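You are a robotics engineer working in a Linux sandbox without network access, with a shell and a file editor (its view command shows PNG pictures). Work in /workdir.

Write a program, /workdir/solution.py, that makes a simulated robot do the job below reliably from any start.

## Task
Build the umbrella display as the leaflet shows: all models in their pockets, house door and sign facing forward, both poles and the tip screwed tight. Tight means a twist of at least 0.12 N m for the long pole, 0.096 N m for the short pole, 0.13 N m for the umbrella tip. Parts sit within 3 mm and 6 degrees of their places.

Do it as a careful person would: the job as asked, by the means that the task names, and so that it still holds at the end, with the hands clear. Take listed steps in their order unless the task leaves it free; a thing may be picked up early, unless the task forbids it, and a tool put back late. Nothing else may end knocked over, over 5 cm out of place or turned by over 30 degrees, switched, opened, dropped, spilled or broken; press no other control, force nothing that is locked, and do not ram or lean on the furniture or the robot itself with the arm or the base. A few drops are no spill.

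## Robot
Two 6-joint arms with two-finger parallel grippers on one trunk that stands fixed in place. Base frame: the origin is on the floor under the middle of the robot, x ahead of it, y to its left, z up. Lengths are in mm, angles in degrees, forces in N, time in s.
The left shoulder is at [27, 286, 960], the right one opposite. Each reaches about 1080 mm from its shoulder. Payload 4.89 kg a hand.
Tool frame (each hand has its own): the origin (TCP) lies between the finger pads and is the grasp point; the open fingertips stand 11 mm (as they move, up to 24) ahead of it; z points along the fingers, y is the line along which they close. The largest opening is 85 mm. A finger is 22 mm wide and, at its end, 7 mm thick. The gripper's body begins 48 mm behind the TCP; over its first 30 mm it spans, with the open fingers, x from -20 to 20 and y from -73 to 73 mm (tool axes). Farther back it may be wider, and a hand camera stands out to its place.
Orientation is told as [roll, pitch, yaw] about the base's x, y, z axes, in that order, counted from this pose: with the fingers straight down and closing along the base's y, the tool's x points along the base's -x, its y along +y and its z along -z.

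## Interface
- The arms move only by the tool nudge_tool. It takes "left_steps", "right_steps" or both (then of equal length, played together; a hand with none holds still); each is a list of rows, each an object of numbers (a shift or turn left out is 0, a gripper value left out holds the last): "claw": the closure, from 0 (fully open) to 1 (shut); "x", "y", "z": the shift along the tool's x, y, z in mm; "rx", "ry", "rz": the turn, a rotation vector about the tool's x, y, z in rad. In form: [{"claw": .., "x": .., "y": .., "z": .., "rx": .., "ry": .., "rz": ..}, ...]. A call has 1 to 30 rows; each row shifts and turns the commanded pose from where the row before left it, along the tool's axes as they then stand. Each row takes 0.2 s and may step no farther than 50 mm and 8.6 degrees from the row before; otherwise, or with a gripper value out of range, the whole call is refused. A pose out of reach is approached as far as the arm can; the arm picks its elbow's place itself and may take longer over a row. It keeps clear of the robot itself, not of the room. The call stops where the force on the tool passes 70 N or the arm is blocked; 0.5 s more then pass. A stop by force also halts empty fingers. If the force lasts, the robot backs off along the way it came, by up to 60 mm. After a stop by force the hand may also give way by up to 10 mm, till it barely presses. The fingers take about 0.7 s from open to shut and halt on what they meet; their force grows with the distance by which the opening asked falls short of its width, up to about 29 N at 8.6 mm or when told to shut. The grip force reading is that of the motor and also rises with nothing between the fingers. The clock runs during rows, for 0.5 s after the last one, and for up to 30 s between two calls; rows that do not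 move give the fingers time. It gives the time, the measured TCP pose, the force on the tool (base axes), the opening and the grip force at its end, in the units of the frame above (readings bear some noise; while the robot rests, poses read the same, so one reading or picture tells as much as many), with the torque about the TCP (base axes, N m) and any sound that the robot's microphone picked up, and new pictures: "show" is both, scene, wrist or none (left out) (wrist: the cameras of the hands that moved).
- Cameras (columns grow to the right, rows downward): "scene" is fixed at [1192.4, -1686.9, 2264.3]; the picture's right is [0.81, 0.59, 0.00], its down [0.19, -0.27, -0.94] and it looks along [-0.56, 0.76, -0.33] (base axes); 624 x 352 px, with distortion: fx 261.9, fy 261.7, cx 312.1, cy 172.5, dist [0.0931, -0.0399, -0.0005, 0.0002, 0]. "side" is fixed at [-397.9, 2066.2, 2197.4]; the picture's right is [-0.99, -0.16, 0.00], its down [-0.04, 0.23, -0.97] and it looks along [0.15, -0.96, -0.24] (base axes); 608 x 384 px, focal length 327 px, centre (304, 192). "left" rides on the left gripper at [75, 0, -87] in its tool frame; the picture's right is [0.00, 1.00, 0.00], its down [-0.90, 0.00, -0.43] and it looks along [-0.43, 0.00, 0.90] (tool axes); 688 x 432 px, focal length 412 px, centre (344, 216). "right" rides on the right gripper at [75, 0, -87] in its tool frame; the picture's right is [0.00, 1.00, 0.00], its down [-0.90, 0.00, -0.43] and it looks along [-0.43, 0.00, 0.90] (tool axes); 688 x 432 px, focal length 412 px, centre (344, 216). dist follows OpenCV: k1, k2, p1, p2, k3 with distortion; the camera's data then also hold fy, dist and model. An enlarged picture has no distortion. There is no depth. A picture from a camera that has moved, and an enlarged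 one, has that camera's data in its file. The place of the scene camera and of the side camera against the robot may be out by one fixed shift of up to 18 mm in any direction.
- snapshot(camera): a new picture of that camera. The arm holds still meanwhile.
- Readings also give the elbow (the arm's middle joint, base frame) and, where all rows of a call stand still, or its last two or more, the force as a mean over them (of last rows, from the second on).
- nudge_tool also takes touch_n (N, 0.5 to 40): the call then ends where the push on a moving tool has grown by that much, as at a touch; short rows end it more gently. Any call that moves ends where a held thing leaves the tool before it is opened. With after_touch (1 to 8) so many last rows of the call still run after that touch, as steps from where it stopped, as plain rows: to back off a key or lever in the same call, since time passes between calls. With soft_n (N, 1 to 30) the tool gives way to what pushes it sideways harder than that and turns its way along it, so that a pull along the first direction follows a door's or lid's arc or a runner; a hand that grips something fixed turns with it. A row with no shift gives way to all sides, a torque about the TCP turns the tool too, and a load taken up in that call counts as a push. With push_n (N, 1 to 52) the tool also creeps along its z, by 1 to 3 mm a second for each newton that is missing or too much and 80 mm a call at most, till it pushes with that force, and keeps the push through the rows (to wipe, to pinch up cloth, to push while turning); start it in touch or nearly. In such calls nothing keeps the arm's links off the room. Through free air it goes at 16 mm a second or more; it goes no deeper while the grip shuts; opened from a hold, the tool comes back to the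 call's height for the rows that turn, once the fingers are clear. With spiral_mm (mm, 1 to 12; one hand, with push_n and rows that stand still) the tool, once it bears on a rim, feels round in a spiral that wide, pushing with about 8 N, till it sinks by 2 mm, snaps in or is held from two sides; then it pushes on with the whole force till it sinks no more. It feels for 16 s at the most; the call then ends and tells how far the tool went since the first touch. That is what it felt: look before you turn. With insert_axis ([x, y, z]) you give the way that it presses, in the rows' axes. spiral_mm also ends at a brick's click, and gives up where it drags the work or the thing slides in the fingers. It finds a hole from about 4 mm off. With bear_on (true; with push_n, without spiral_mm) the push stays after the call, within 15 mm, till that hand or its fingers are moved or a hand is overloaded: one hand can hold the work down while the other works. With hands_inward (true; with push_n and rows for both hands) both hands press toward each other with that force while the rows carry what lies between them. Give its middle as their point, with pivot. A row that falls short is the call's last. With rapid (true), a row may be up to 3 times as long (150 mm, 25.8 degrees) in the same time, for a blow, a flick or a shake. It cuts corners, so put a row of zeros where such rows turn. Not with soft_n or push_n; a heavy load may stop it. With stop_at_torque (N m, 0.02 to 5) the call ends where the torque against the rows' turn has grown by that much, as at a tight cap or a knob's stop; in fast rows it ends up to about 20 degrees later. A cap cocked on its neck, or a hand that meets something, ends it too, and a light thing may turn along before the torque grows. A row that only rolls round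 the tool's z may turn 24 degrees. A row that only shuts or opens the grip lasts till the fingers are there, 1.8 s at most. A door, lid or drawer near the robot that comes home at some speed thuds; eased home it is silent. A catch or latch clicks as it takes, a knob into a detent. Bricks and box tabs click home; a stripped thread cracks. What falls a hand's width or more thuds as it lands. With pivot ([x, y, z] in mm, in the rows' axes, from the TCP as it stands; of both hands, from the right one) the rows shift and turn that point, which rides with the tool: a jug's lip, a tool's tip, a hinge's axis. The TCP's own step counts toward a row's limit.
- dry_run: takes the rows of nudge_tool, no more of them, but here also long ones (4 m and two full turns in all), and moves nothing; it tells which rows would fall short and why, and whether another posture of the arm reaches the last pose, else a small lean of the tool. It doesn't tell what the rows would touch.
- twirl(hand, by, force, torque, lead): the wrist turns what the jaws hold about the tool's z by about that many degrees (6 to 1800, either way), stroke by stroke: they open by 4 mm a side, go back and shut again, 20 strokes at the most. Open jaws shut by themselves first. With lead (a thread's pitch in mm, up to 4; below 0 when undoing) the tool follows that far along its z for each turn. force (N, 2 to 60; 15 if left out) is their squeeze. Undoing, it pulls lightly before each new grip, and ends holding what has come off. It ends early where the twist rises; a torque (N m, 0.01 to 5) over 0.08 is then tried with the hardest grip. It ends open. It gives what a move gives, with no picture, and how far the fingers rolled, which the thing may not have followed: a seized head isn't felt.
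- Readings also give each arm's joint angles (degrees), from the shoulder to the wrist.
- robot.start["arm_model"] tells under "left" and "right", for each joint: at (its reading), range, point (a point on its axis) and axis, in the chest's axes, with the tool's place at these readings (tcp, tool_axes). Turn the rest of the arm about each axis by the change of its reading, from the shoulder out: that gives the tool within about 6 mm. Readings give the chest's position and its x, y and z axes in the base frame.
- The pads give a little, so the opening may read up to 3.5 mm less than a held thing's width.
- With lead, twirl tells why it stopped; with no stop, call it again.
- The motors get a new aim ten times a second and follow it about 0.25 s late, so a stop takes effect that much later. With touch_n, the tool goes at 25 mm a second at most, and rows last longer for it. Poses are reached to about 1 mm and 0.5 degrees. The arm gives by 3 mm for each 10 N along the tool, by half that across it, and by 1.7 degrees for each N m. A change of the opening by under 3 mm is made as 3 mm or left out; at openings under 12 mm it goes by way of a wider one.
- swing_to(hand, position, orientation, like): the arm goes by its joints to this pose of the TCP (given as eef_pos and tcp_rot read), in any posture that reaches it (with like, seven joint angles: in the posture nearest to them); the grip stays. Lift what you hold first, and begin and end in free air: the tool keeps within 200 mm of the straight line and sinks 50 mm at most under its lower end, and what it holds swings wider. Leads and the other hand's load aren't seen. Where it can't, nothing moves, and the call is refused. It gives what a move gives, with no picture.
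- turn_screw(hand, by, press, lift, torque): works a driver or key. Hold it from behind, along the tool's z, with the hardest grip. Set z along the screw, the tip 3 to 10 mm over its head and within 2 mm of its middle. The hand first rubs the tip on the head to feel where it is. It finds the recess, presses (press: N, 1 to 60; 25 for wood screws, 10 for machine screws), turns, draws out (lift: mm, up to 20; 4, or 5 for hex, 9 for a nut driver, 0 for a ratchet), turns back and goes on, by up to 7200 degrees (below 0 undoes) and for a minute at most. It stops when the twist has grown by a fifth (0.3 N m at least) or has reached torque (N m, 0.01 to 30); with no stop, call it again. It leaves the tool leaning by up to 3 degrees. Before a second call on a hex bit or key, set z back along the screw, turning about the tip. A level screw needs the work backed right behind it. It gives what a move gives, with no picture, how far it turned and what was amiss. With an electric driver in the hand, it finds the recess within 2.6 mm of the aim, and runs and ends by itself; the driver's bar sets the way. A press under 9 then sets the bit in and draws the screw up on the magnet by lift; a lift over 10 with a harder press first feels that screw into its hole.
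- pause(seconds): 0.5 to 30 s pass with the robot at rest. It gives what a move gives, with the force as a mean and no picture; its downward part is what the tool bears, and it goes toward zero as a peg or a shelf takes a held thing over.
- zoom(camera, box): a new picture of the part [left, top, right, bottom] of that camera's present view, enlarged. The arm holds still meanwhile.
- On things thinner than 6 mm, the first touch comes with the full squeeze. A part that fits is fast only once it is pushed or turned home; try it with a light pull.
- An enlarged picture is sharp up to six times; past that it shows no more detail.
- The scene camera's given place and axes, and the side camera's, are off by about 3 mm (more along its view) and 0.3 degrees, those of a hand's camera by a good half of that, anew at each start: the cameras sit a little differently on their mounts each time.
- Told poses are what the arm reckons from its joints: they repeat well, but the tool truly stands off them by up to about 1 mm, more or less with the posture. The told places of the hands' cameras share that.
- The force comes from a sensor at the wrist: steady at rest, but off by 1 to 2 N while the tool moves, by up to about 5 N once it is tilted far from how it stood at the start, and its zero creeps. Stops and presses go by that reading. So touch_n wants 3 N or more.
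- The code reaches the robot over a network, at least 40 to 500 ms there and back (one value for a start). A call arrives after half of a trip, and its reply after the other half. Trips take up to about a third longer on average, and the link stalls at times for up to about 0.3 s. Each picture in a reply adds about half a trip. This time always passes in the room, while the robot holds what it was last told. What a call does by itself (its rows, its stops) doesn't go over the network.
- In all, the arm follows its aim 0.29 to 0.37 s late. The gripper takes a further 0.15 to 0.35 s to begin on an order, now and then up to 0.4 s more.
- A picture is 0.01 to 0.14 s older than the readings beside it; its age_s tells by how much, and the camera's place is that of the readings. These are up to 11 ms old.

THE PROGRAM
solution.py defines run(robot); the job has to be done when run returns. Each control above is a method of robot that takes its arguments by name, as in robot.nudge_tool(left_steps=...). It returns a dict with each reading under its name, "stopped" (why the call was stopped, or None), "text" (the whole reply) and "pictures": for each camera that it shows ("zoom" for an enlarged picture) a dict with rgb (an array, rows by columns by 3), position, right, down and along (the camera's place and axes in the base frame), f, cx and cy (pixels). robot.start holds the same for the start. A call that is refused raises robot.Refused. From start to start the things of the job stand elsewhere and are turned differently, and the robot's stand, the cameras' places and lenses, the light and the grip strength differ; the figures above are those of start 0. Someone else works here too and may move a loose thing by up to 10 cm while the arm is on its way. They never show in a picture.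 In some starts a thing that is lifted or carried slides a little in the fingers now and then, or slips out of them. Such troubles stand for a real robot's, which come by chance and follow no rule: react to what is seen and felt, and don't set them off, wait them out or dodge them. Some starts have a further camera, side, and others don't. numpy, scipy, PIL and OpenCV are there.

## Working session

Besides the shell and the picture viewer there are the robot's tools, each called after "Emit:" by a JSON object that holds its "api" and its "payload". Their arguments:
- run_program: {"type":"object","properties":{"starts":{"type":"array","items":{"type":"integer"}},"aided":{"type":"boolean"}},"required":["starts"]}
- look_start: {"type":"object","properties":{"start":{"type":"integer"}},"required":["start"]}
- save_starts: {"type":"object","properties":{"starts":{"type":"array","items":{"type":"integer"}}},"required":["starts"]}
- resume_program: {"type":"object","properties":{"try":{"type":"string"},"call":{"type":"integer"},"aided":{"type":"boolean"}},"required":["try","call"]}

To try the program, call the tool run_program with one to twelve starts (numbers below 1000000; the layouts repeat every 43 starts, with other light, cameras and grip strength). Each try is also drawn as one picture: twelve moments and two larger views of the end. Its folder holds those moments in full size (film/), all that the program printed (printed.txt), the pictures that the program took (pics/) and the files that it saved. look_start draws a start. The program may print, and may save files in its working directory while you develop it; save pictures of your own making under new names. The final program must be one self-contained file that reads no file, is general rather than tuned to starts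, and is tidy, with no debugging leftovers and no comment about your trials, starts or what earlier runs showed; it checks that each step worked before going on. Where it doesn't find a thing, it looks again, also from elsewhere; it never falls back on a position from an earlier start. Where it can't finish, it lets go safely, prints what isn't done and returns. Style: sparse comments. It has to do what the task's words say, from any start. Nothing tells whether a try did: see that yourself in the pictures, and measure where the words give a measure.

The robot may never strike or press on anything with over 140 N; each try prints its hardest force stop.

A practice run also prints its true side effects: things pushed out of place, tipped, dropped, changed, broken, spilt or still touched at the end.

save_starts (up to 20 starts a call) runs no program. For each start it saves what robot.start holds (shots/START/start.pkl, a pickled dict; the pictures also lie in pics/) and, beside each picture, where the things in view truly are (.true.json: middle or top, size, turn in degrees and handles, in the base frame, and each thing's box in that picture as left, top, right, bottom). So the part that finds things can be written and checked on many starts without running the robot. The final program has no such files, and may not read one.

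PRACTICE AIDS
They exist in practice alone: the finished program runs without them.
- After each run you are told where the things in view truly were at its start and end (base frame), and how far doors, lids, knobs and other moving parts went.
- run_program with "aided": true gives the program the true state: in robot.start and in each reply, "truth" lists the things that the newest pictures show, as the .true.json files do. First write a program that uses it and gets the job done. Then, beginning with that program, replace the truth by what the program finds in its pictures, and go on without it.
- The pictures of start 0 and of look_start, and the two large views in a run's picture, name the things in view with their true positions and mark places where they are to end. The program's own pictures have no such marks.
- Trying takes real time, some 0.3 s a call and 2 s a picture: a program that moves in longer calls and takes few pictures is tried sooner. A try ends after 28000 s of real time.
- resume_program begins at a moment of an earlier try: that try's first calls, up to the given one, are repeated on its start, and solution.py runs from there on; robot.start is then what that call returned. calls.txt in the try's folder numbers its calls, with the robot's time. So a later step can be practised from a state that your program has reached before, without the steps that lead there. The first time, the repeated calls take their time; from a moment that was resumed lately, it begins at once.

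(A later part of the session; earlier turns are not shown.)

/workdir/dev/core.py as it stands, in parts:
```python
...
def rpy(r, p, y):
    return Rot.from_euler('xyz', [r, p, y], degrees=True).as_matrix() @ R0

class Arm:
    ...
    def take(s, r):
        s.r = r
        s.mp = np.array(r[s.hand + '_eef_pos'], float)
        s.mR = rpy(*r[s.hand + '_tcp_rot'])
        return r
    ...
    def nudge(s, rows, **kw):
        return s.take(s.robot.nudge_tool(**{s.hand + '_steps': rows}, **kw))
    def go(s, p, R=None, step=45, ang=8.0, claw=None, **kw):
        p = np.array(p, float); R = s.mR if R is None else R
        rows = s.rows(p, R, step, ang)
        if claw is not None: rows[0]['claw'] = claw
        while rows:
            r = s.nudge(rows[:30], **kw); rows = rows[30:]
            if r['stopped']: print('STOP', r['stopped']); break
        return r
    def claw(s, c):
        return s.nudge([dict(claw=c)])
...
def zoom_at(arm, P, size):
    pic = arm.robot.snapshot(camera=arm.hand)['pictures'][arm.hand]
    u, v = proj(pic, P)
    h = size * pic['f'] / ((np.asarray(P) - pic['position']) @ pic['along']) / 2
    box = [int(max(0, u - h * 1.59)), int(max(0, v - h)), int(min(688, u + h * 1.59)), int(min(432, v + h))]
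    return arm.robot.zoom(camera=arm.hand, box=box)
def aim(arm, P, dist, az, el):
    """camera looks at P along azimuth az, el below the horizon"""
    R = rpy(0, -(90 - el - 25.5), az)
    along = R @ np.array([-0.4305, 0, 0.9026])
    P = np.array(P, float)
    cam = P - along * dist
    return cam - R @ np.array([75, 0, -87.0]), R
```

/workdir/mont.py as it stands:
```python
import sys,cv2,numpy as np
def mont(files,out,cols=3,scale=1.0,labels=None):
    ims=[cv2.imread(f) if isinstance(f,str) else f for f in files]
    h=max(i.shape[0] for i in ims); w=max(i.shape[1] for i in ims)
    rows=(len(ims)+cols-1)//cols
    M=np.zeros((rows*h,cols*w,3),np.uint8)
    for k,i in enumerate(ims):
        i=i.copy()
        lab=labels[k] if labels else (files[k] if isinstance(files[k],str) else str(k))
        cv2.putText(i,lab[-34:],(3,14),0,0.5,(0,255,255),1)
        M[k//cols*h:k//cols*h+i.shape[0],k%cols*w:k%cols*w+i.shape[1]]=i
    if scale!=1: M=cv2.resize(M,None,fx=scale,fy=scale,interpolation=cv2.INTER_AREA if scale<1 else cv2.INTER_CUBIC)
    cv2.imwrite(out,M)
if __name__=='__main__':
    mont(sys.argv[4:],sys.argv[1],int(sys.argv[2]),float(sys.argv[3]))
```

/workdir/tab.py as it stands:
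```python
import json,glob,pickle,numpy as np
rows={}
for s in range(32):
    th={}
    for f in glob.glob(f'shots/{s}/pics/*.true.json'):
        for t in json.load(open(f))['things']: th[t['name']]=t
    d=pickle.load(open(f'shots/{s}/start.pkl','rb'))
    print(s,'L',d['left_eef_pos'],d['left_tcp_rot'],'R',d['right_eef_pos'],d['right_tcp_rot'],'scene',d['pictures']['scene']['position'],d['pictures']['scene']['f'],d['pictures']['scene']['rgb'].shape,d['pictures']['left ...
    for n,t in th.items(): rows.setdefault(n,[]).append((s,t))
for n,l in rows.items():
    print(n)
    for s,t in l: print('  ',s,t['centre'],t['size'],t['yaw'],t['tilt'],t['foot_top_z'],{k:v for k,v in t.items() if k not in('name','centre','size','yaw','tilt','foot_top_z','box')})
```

View /tmp/m.png

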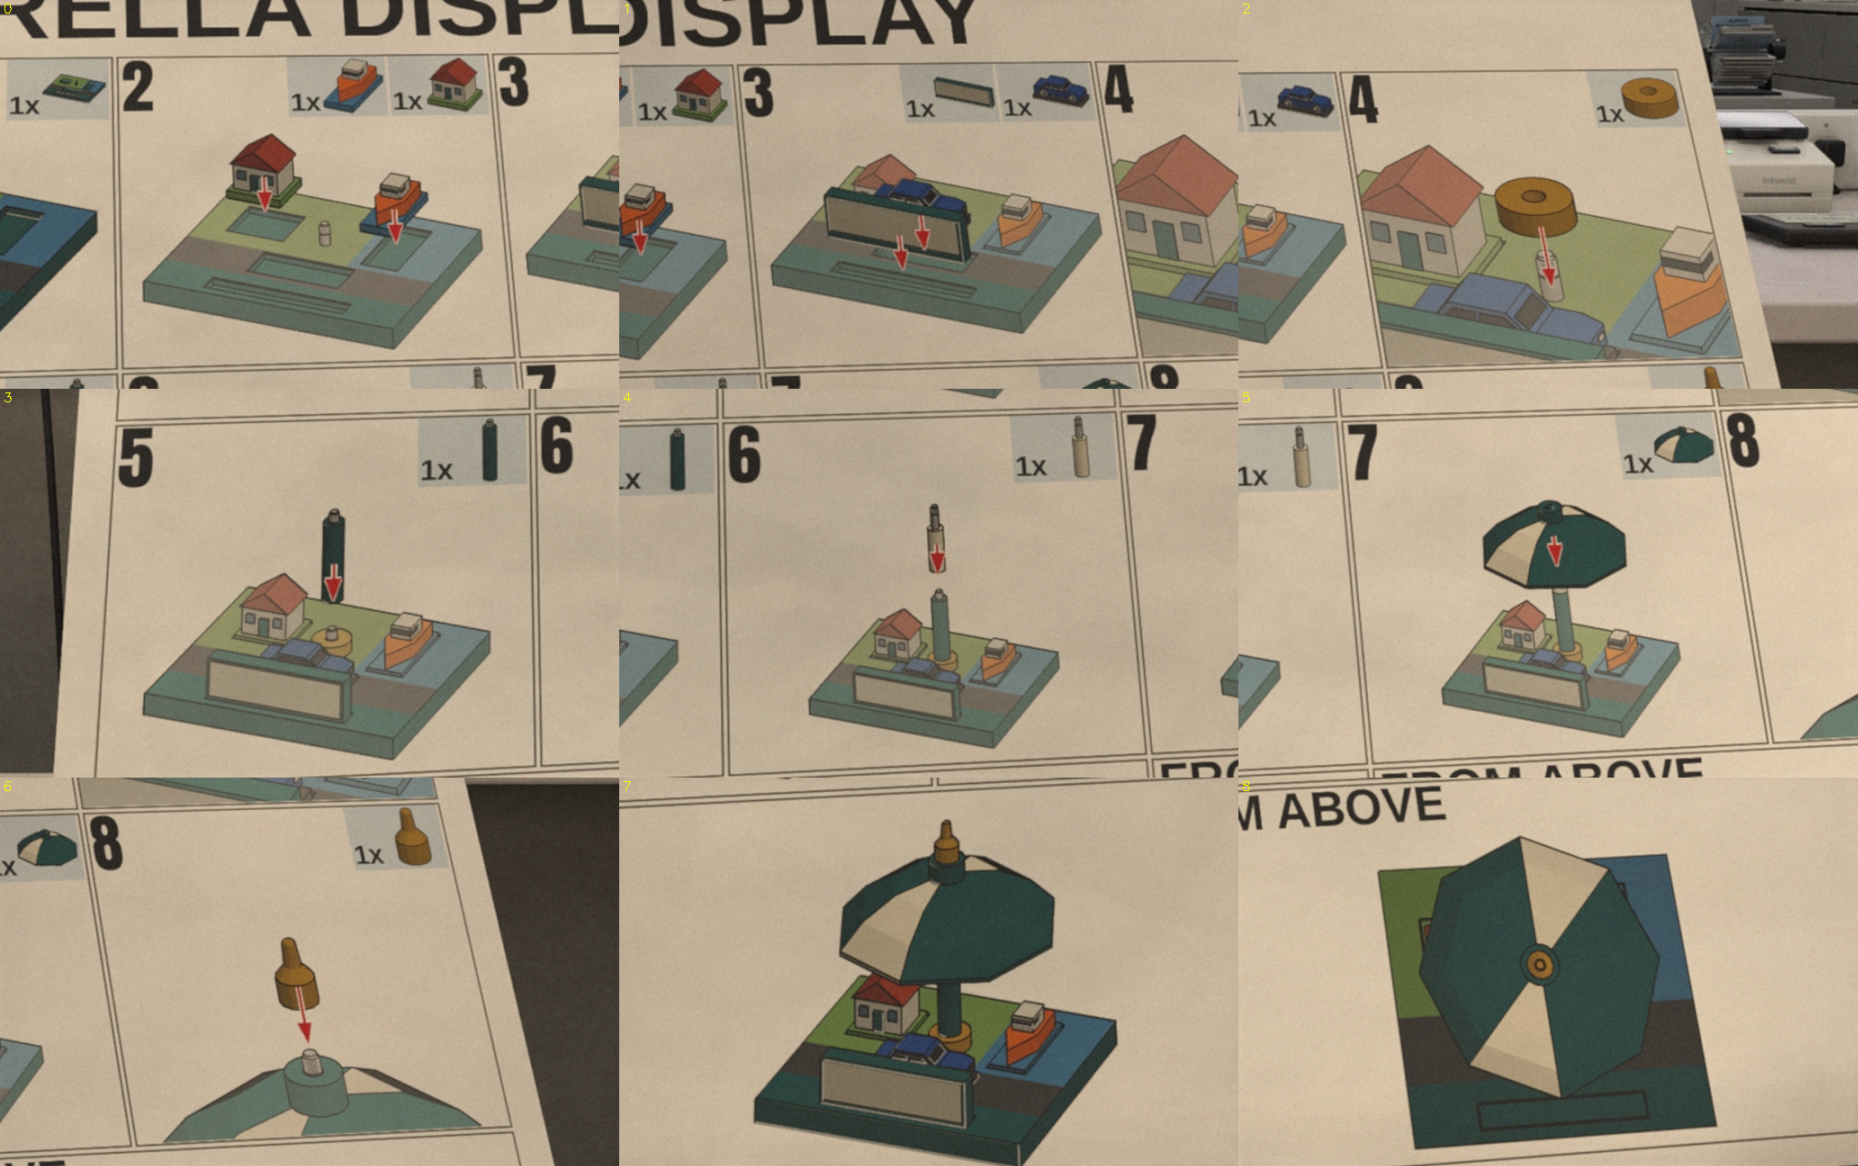

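View /tmp/m2.png

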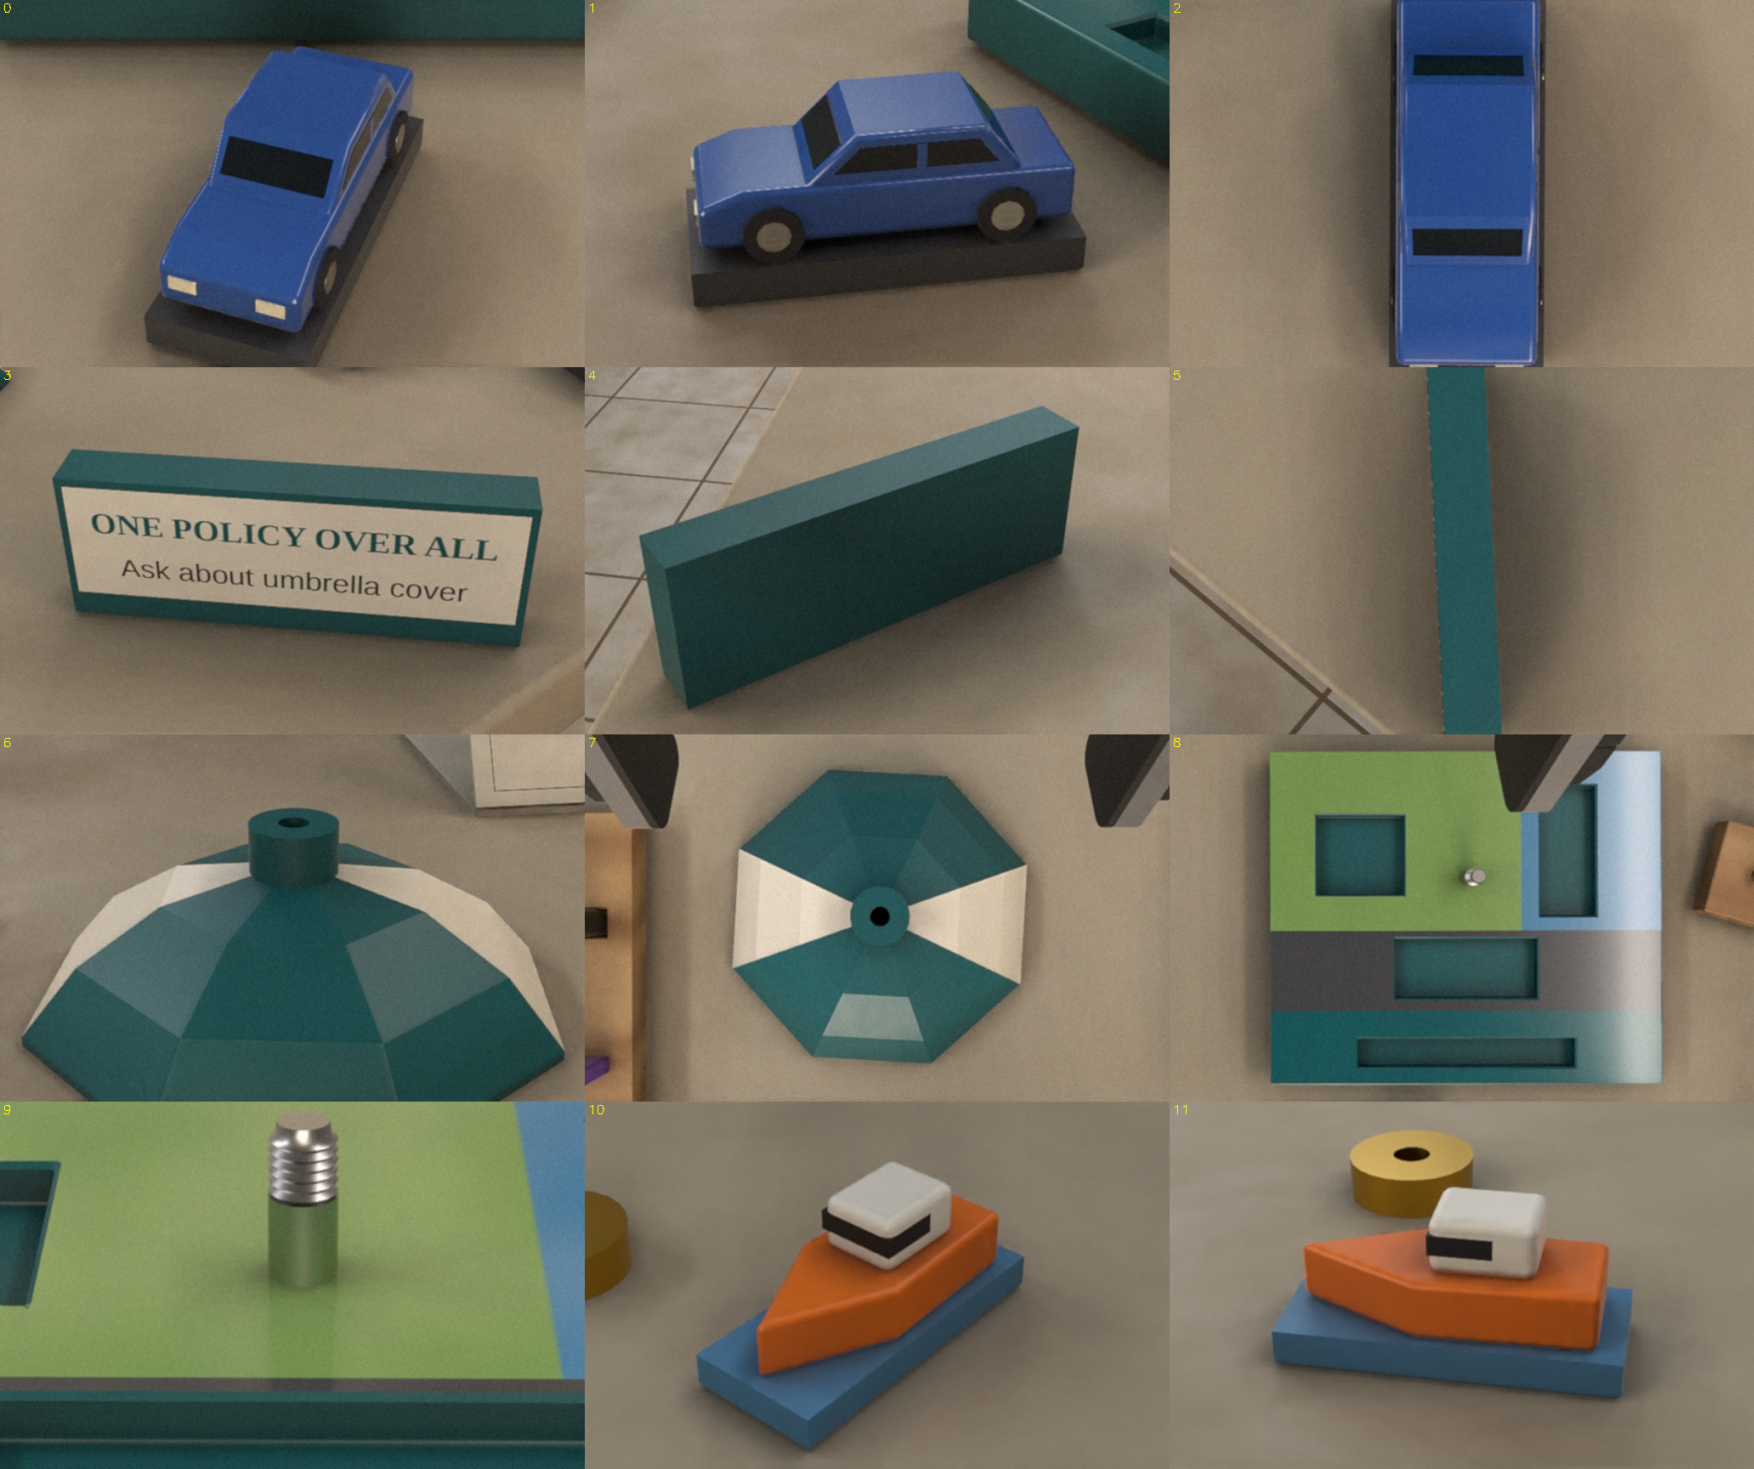

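View /tmp/m3.png

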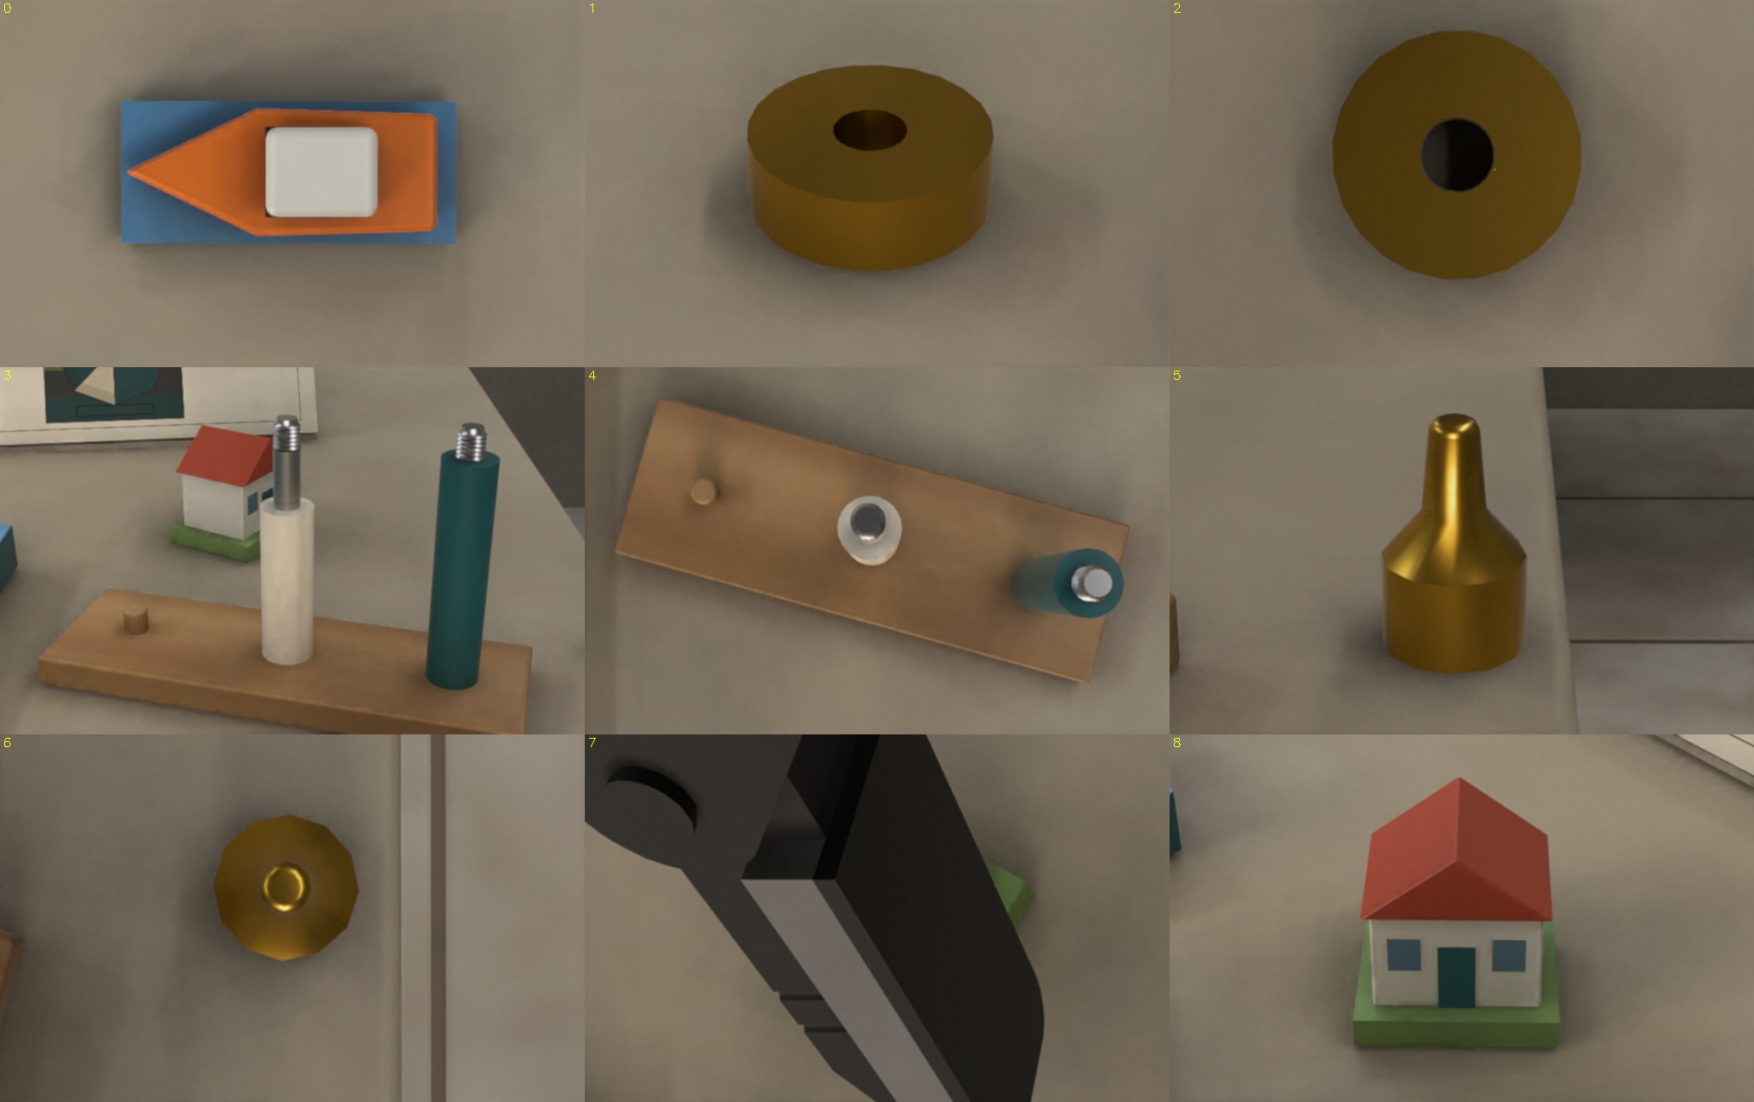

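```bash
cd /workdir
cat > dev/tools.py <<'E'
import json,cv2,glob,numpy as np
def load(f):
    d=json.load(open(f.replace('.png','.json')))
    p={k:(np.array(v) if isinstance(v,list) else v) for k,v in d.items()}
    p['rgb']=cv2.imread(f)[:,:,::-1].copy(); return p
def proj(pic, P):
    d = np.asarray(P, float) - pic['position']
    z = d @ pic['along']
    return np.stack([pic['cx'] + pic['f'] * (d @ pic['right']) / z, pic['cy'] + pic['f'] * (d @ pic['down']) / z], -1)
def ortho(pic,O,ex,ey,w,h,s,grid=10):
    xs=(np.arange(int(w*s))-w*s/2)/s; ys=-(np.arange(int(h*s))-h*s/2)/s
    P=np.asarray(O,float)+xs[None,:,None]*np.asarray(ex,float)+ys[:,None,None]*np.asarray(ey,float)
    uv=proj(pic,P).astype(np.float32)-0.5
    im=cv2.remap(pic['rgb'],uv[...,0],uv[...,1],cv2.INTER_CUBIC)[:,:,::-1].copy()
    if grid:
        for g in range(-300,301,grid):
            u=int(round(g*s+w*s/2)); v=int(round(-g*s+h*s/2))
            for g2 in range(-300,301,grid):
                cv2.circle(im,(u,int(round(-g2*s+h*s/2))),1,(0,0,255),-1)
            cv2.putText(im,str(g),(u-8,10),0,0.35,(0,255,255),1); cv2.putText(im,str(g),(0,v+3),0,0.35,(0,255,255),1)
    return im
E
python3 - <<'E'
import sys; sys.path.insert(0,'/workdir/dev')
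from tools import *
fs=sorted(glob.glob('/workdir/runs/005_start0/pics/*zoom.png'))
print([f[-12:-9] for f in fs])
p=load(fs[18]); print({k:v for k,v in p.items() if k!='rgb'})
cv2.imwrite('/tmp/m.png',ortho(p,[770,105,760],[0,-1,0],[1,0,0],220,190,6))
E
```

```text
['002', '003', '004', '005', '006', '007', '008', '009', '010', '011', '016', '019', '023', '026', '030', '033', '037', '040', '043', '047', '052', '055', '059', '062', '066', '069', '073', '076', '080', '083', '086']
{'position': array([ 776.3,  195.4, 1055.5]), 'right': array([ 0.0018,  1.    , -0.0034]), 'down': array([ 1.    , -0.0018,  0.0044]), 'along': array([ 0.0044, -0.0034, -1.    ]), 'f': 674.9, 'cx': 548.5, 'cy': 234.0, 'age_s': 0.043}
```

View /tmp/m.png

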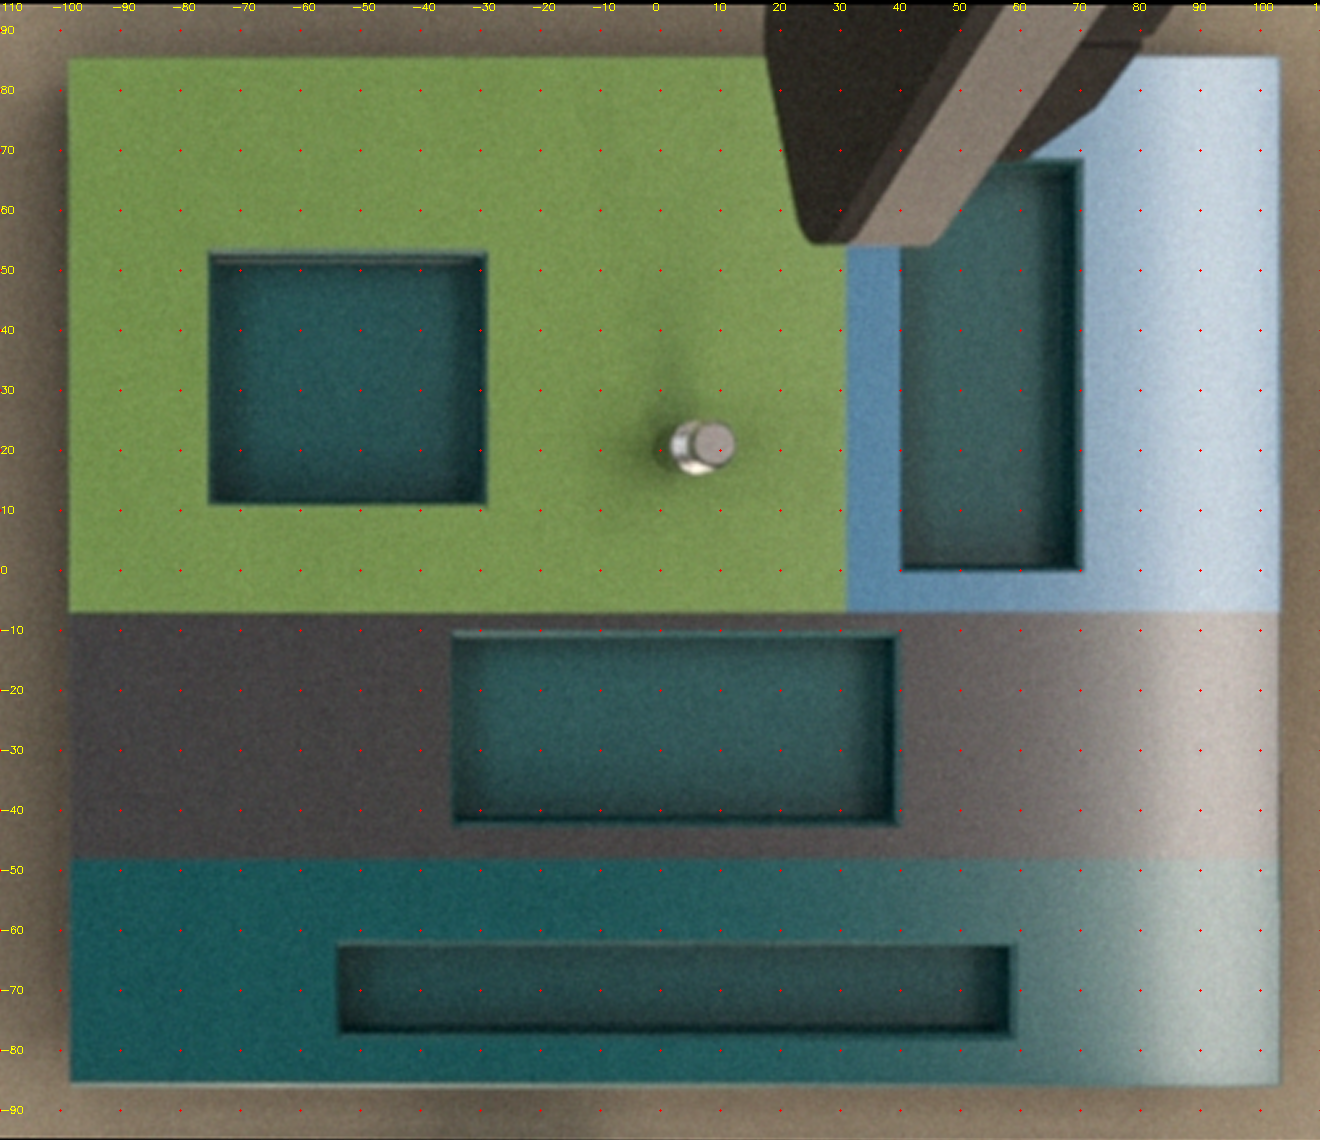

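```bash
cd /workdir; cat > dev/p2.py <<'E'
def run(robot):
    L, Rr = Arm(robot, 'left'), Arm(robot, 'right')
    T = {t['name']: t for t in robot.start['truth']}
    def st(A): 
        r=A.r; print(r['clock'], r[A.hand+'_eef_pos'], r[A.hand+'_tcp_rot'], r[A.hand+'_grip_width'], r[A.hand+'_grip_force'], r[A.hand+'_wrist_force'], r[A.hand+'_joint angles'])
    for c in (0.1,0.2,0.3,0.4,0.5,0.6,0.7,0.8,0.9,1.0,0.7,0.4,0):
        L.claw(c); print(c,end=' '); st(L)
    for i in range(3):
        L.nudge([dict(x=0.3)]); st(L)
    for yaw in (-100,-50,0,50,100):
        L.go([770,105,930], rpy(0,0,yaw)); st(L)
        robot.snapshot(camera='left')
    L.go([770,105,930], rpy(0,0,0))
    for az,el in ((0,30),(-50,30),(-90,40),(40,45)):
        p,R=aim(L,[770,105,760],280,az,el); L.go(p,R); st(L); zoom_at(L,[770,105,760],190)
    # look at the left gripper with the right camera
    L.go([600,150,900], rpy(0,0,0))
    p,R=aim(Rr,[600,150,990],420,90,10); Rr.go([500,-300,1000],R); Rr.go(p,R); st(Rr)
    robot.snapshot(camera='right')
    L.go([600,150,900], rpy(0,0,-90)); robot.snapshot(camera='right'); zoom_at(Rr,[600,150,940],150)
    L.claw(0.65); zoom_at(Rr,[600,150,940],150)
    L.go([600,150,900], rpy(0,0,90)); robot.snapshot(camera='right')
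    L.go([600,150,900], rpy(0,0,0)); zoom_at(Rr,[590,150,970],220)
E
cat dev/core.py dev/p2.py > solution.py
```

```text
(no output)
```

Emit:
{"api": "run_program", "payload": {"starts": [0], "aided": true}}

```text
start 0: the program ran to its end; ended at 66 s after 55 calls; force stops 0; side effects: none; picture: runs/006_start0/film.png
truly, at the start (base frame, mm): display house middle [889.0, -81.0, 763.0], turned -31.0 degrees; display boat middle [614.0, -132.0, 755.0], turned -130.0 degrees; display car middle [618.0, 133.0, 755.0], turned 160.0 degrees; display sign middle [587.0, 315.0, 760.0], turned -137.0 degrees; foot ring middle [638.0, -65.0, 745.0], turned -6.0 degrees; umbrella canopy middle [798.0, 382.0, 768.0], turned -161.0 degrees; long pole middle [763.0, -153.0, 789.0], turned -106.0 degrees; short pole middle [777.0, -103.0, 788.0], turned -106.0 degrees; umbrella tip middle [787.0, -215.0, 755.0], turned 27.0 degrees; display base middle [770.0, 105.0, 759.0], turned -90.0 degrees; pole board middle [777.0, -103.0, 753.0], turned -106.0 degrees
truly, at the end (base frame, mm): display house middle [889.0, -81.0, 763.0], turned -31.0 degrees; display boat middle [614.0, -132.0, 755.0], turned -130.0 degrees; display car middle [618.0, 133.0, 755.0], turned 160.0 degrees; display sign middle [587.0, 315.0, 760.0], turned -137.0 degrees; umbrella canopy middle [798.0, 382.0, 768.0], turned -161.0 degrees; long pole middle [763.0, -153.0, 789.0], turned -106.0 degrees; short pole middle [777.0, -103.0, 788.0], turned -106.0 degrees; display base middle [770.0, 105.0, 759.0], turned -90.0 degrees; pole board middle [777.0, -103.0, 753.0], turned -106.0 degrees; memory stick middle [725.0, 525.0, 773.0], turned -90.0 degrees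; antenna middle [795.0, 525.0, 778.0], turned -90.0 degrees
, 0.0, 0.0] [13.8, 8.0, 0.0, 103.8, 111.7, 90.1, 13.7]
0.6 7.5 [536.0, 165.2, 993.9] [0.1, 0.0, -0.1] 34.3 0.1 [0.0, -0.1, -0.1] [13.8, 8.0, 0.0, 103.8, 111.7, 90.1, 13.7]
0.7 8.7 [536.0, 165.2, 993.9] [0.1, 0.0, -0.1] 25.3 0.0 [-0.2, -0.2, 0.0] [13.8, 8.0, 0.0, 103.8, 111.7, 90.1, 13.7]
0.8 10.0 [536.0, 165.2, 993.9] [0.1, 0.0, -0.1] 17.2 0.0 [0.0, 0.0, 0.0] [13.8, 8.0, 0.0, 103.8, 111.7, 90.1, 13.7]
0.9 11.2 [536.0, 165.2, 993.9] [0.1, 0.0, -0.1] 8.8 0.0 [-0.2, -0.1, -0.2] [13.8, 8.0, 0.0, 103.8, 111.7, 90.1, 13.7]
1.0 12.4 [536.0, 165.2, 993.9] [0.1, 0.0, -0.1] 0.0 23.4 [-0.3, -0.1, -0.2] [13.8, 8.0, 0.0, 103.8, 111.7, 90.1, 13.7]
0.7 13.9 [536.0, 165.2, 993.9] [0.1, 0.0, -0.1] 26.0 0.0 [-0.3, 0.0, 0.1] [13.8, 8.0, 0.0, 103.8, 111.7, 90.1, 13.7]
0.4 15.3 [536.0, 165.2, 993.9] [0.1, 0.0, -0.1] 50.8 0.2 [0.0, 0.0, 0.0] [13.8, 8.0, 0.0, 103.8, 111.7, 90.1, 13.7]
0 16.8 [536.0, 165.2, 993.9] [0.1, 0.0, -0.1] 84.7 0.0 [0.1, -0.2, -0.2] [13.8, 8.0, 0.0, 103.8, 111.7, 90.1, 13.7]
17.6 [536.0, 165.2, 993.9] [0.1, 0.0, -0.1] 84.7 0.0 [-0.2, 0.0, -0.1] [13.8, 8.0, 0.0, 103.8, 111.7, 90.1, 13.7]
18.5 [536.0, 165.2, 993.9] [0.1, 0.0, -0.1] 84.7 0.1 [-0.1, -0.1, -0.2] [13.8, 8.0, 0.0, 103.8, 111.7, 90.1, 13.7]
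19.3 [536.0, 165.2, 993.9] [0.1, 0.0, -0.1] 84.7 0.2 [-0.1, -0.1, 0.0] [13.8, 8.0, 0.0, 103.8, 111.7, 90.1, 13.7]
22.6 [769.2, 105.1, 930.8] [-0.1, -0.2, -100.2] 84.7 0.0 [-0.5, 0.2, 0.2] [13.9, 42.3, 0.0, 62.7, 104.9, 89.8, -86.2]
24.7 [770.4, 104.7, 929.5] [0.3, -0.1, -49.5] 84.7 0.0 [-0.2, 0.0, -0.3] [14.1, 42.4, 0.0, 62.9, 105.4, 90.2, -35.5]
26.8 [769.7, 104.9, 930.8] [0.0, 0.1, -0.4] 84.7 0.1 [0.2, -0.1, -0.1] [14.0, 42.4, 0.0, 62.5, 104.8, 90.0, 13.6]
28.9 [769.8, 105.0, 930.1] [0.0, 0.1, 50.1] 84.7 0.0 [-0.4, 0.0, 0.4] [14.0, 42.4, 0.0, 62.7, 105.1, 89.9, 64.1]
31.0 [769.9, 105.0, 930.1] [0.0, 0.1, 100.0] 84.7 0.2 [-0.6, 0.1, 0.1] [14.0, 42.3, 0.0, 62.8, 105.2, 89.9, 114.0]
36.0 [638.2, 105.5, 871.2] [0.0, -34.1, 0.0] 84.7 0.1 [0.6, 0.4, -0.6] [21.1, 29.0, 0.0, 114.1, 175.4, 101.7, 17.7]
38.2 [684.4, 205.4, 871.4] [0.3, -34.8, -50.1] 84.7 0.0 [0.3, -0.4, 0.0] [-2.6, 27.1, 0.0, 114.4, 164.6, 63.2, -47.1]
40.2 [770.3, 215.2, 891.5] [-0.3, -24.2, -90.0] 84.7 0.0 [-0.1, -0.1, 0.3] [-2.3, 37.7, 0.0, 80.0, 116.4, 65.8, -92.6]
44.4 [695.4, 41.6, 901.3] [-0.3, -19.8, 40.4] 84.7 0.0 [0.0, 0.5, -0.8] [26.2, 37.4, 0.0, 80.5, 126.3, 108.0, 65.2]
52.1 [599.1, -148.6, 1072.5] [-0.1, -54.3, 90.4] 85.1 0.0 [-0.6, 1.1, 1.5] [-6.4, 9.1, 0.0, 103.4, 103.5, 36.2, -101.2]
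```

```bash
cd /workdir; cat runs/006_start0/printed.txt | head -16; ls runs/006_start0/pics | grep png | tr '\n' ' '
```

```text
0.1 1.3 [536.0, 165.2, 993.9] [0.1, 0.0, -0.1] 76.3 0.0 [0.0, -0.1, 0.2] [13.8, 8.0, 0.0, 103.8, 111.7, 90.1, 13.7]
0.2 2.5 [536.0, 165.2, 993.9] [0.1, 0.0, -0.1] 68.4 0.1 [0.0, 0.1, -0.1] [13.8, 8.0, 0.0, 103.8, 111.7, 90.1, 13.7]
0.3 3.8 [536.0, 165.2, 993.9] [0.1, 0.0, -0.1] 59.2 0.1 [-0.1, -0.1, 0.0] [13.8, 8.0, 0.0, 103.8, 111.7, 90.1, 13.7]
0.4 5.0 [536.0, 165.2, 993.9] [0.1, 0.0, -0.1] 51.3 0.1 [-0.2, 0.1, -0.3] [13.8, 8.0, 0.0, 103.8, 111.7, 90.1, 13.7]
0.5 6.2 [536.0, 165.2, 993.9] [0.1, 0.0, -0.1] 42.5 0.0 [-0.1, 0.0, 0.0] [13.8, 8.0, 0.0, 103.8, 111.7, 90.1, 13.7]
0.6 7.5 [536.0, 165.2, 993.9] [0.1, 0.0, -0.1] 34.3 0.1 [0.0, -0.1, -0.1] [13.8, 8.0, 0.0, 103.8, 111.7, 90.1, 13.7]
0.7 8.7 [536.0, 165.2, 993.9] [0.1, 0.0, -0.1] 25.3 0.0 [-0.2, -0.2, 0.0] [13.8, 8.0, 0.0, 103.8, 111.7, 90.1, 13.7]
0.8 10.0 [536.0, 165.2, 993.9] [0.1, 0.0, -0.1] 17.2 0.0 [0.0, 0.0, 0.0] [13.8, 8.0, 0.0, 103.8, 111.7, 90.1, 13.7]
0.9 11.2 [536.0, 165.2, 993.9] [0.1, 0.0, -0.1] 8.8 0.0 [-0.2, -0.1, -0.2] [13.8, 8.0, 0.0, 103.8, 111.7, 90.1, 13.7]
1.0 12.4 [536.0, 165.2, 993.9] [0.1, 0.0, -0.1] 0.0 23.4 [-0.3, -0.1, -0.2] [13.8, 8.0, 0.0, 103.8, 111.7, 90.1, 13.7]
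0.7 13.9 [536.0, 165.2, 993.9] [0.1, 0.0, -0.1] 26.0 0.0 [-0.3, 0.0, 0.1] [13.8, 8.0, 0.0, 103.8, 111.7, 90.1, 13.7]
0.4 15.3 [536.0, 165.2, 993.9] [0.1, 0.0, -0.1] 50.8 0.2 [0.0, 0.0, 0.0] [13.8, 8.0, 0.0, 103.8, 111.7, 90.1, 13.7]
0 16.8 [536.0, 165.2, 993.9] [0.1, 0.0, -0.1] 84.7 0.0 [0.1, -0.2, -0.2] [13.8, 8.0, 0.0, 103.8, 111.7, 90.1, 13.7]
17.6 [536.0, 165.2, 993.9] [0.1, 0.0, -0.1] 84.7 0.0 [-0.2, 0.0, -0.1] [13.8, 8.0, 0.0, 103.8, 111.7, 90.1, 13.7]
18.5 [536.0, 165.2, 993.9] [0.1, 0.0, -0.1] 84.7 0.1 [-0.1, -0.1, -0.2] [13.8, 8.0, 0.0, 103.8, 111.7, 90.1, 13.7]
19.3 [536.0, 165.2, 993.9] [0.1, 0.0, -0.1] 84.7 0.2 [-0.1, -0.1, 0.0] [13.8, 8.0, 0.0, 103.8, 111.7, 90.1, 13.7]
000_left.png 000_right.png 000_scene.png 000_side.png 021_left.png 024_left.png 026_left.png 028_left.png 031_left.png 034_left.png 036_zoom.png 038_left.png 039_zoom.png 041_left.png 042_zoom.png 045_left.png 046_zoom.png 051_right.png 054_right.png 055_right.png 056_zoom.png 058_right.png 059_zoom.png 062_right.png 064_right.png 065_zoom.png 
```

```bash
cd /workdir; python3 - <<'E'
import sys; sys.path.insert(0,'/workdir/dev')
from tools import *
from mont import mont
d='runs/006_start0/pics/'
ims=[]
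for f,ex in (('055_right',[1,0,0]),('059_zoom',[1,0,0]),('056_zoom',[1,0,0]),('051_right',[1,0,0]),('065_zoom',[1,0,0])):
    big='right' in f
    p=load(d+f+'.png')
    ims.append(ortho(p,[600,150,1000 if big else 940],ex,[0,0,1],*( (360,360,1.7,20) if big else (180,180,3.4,10))))
mont(ims,'/tmp/m.png',3)
E
```

```text
(no output)
```

View /tmp/m.png

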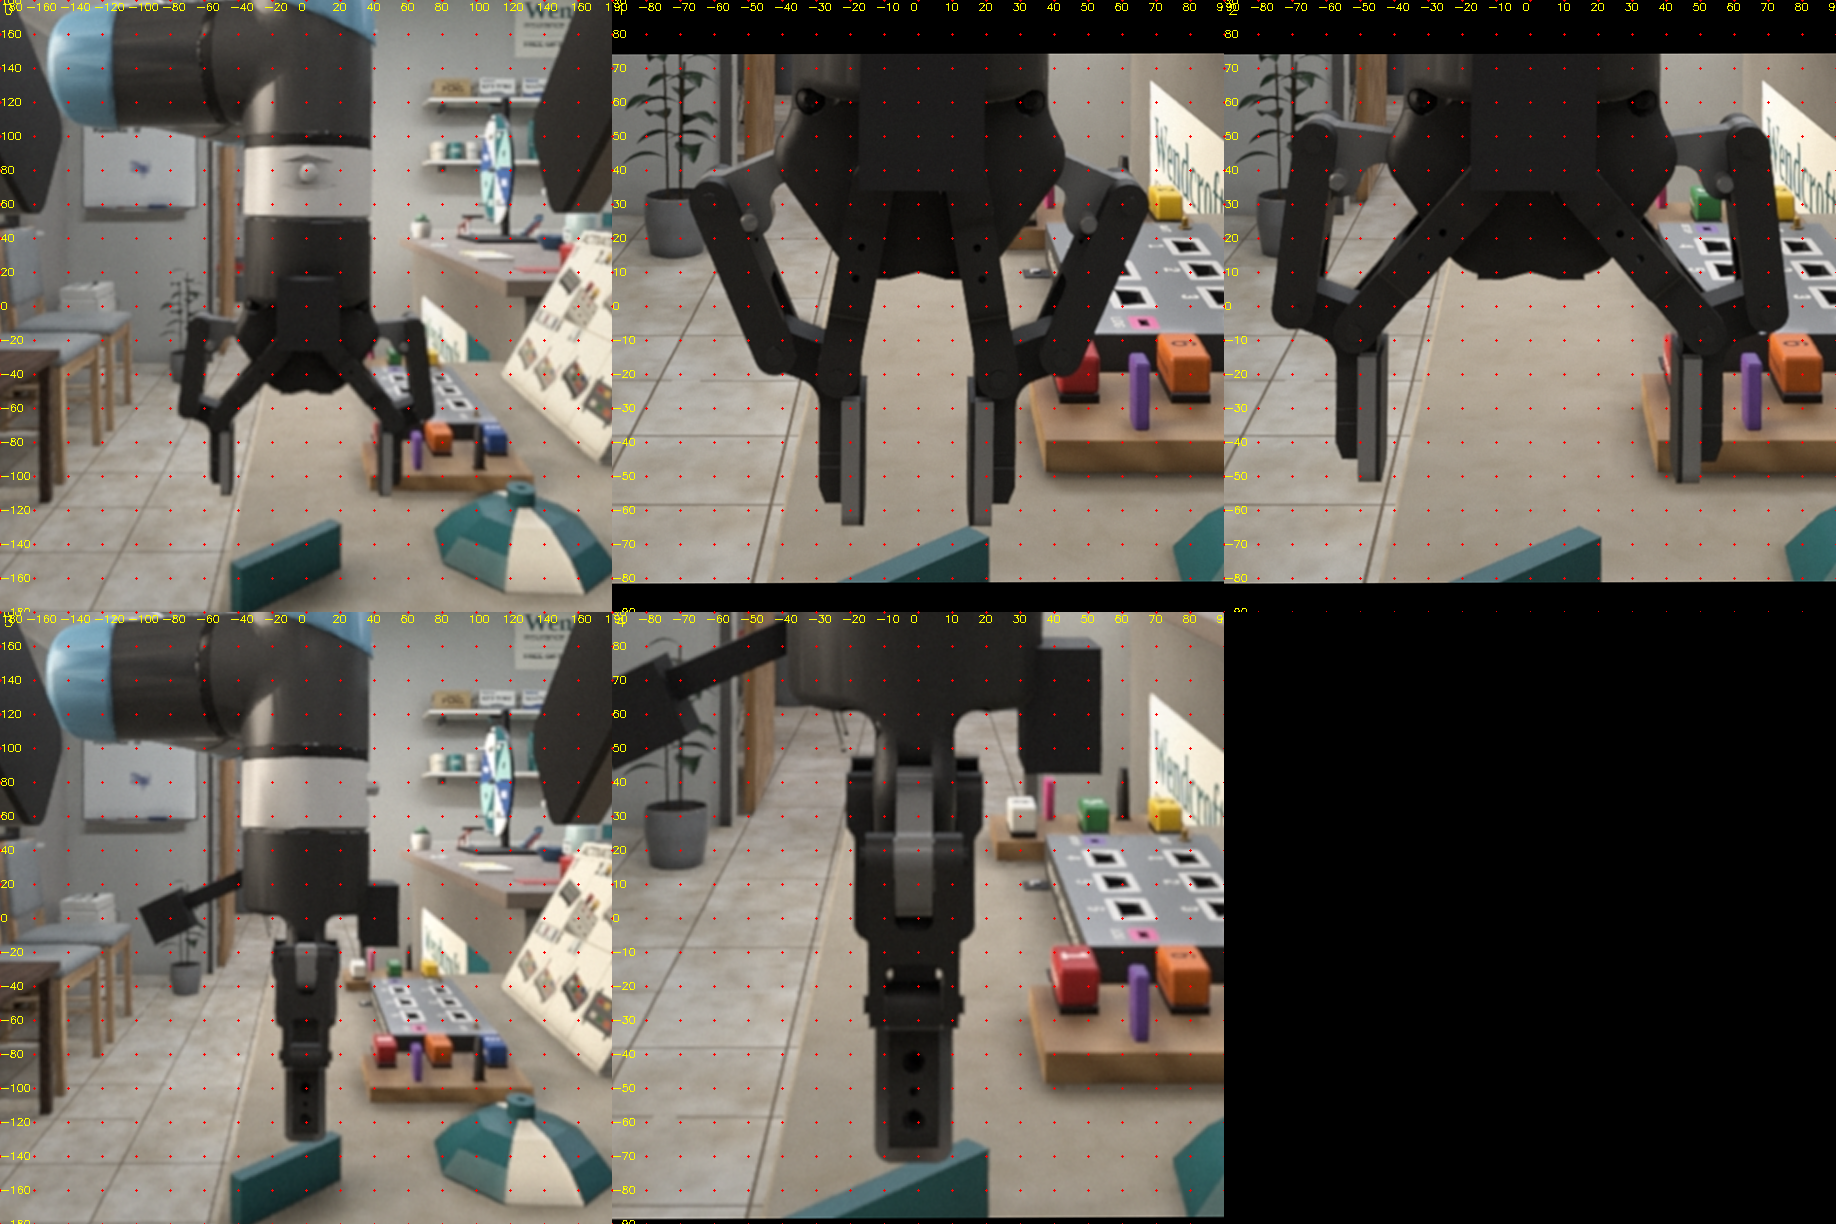

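```bash
cd /workdir; cat > dev/p3.py <<'E'
def run(robot):
    L, Rr = Arm(robot, 'left'), Arm(robot, 'right')
    def st(A,tag=''): 
        r=A.r; print(tag, r['clock'], r[A.hand+'_eef_pos'], r[A.hand+'_tcp_rot'], r[A.hand+'_wrist_force'], r[A.hand+'_joint angles'])
    L.go([790,105,880], rpy(0,0,0)); st(L)
    L.take(robot.pause(seconds=1)); st(L,'pause')
    for i in range(8):
        L.nudge([dict(x=0.3)]); st(L,'x.3')
    for i in range(5):
        L.nudge([dict(x=-0.6)]); st(L,'x-.6')
    for i in range(5):
        L.nudge([dict(y=0.6)]); st(L,'y.6')
    for i in range(3):
        L.nudge([dict(y=-1.0)]); st(L,'y-1')
    for i in range(4):
        L.nudge([dict(z=-5),dict(z=-5),dict(z=5,y=0.3),dict(z=5)]); st(L,'updown y.3')
    for i in range(4):
        L.nudge([dict(z=2)]*5); st(L,'down10')
    for i in range(4):
        L.nudge([dict(z=-2)]*5); st(L,'up10')
    for i in range(3):
        L.go([790,105,880], rpy(0,0,0)); st(L,'go')
    print(L.r['text'])
    r=robot.dry_run(left_steps=[dict(x=-400)]); print(r['text'], r.keys())
E
cat dev/core.py dev/p3.py > solution.py
```

```text
(no output)
```

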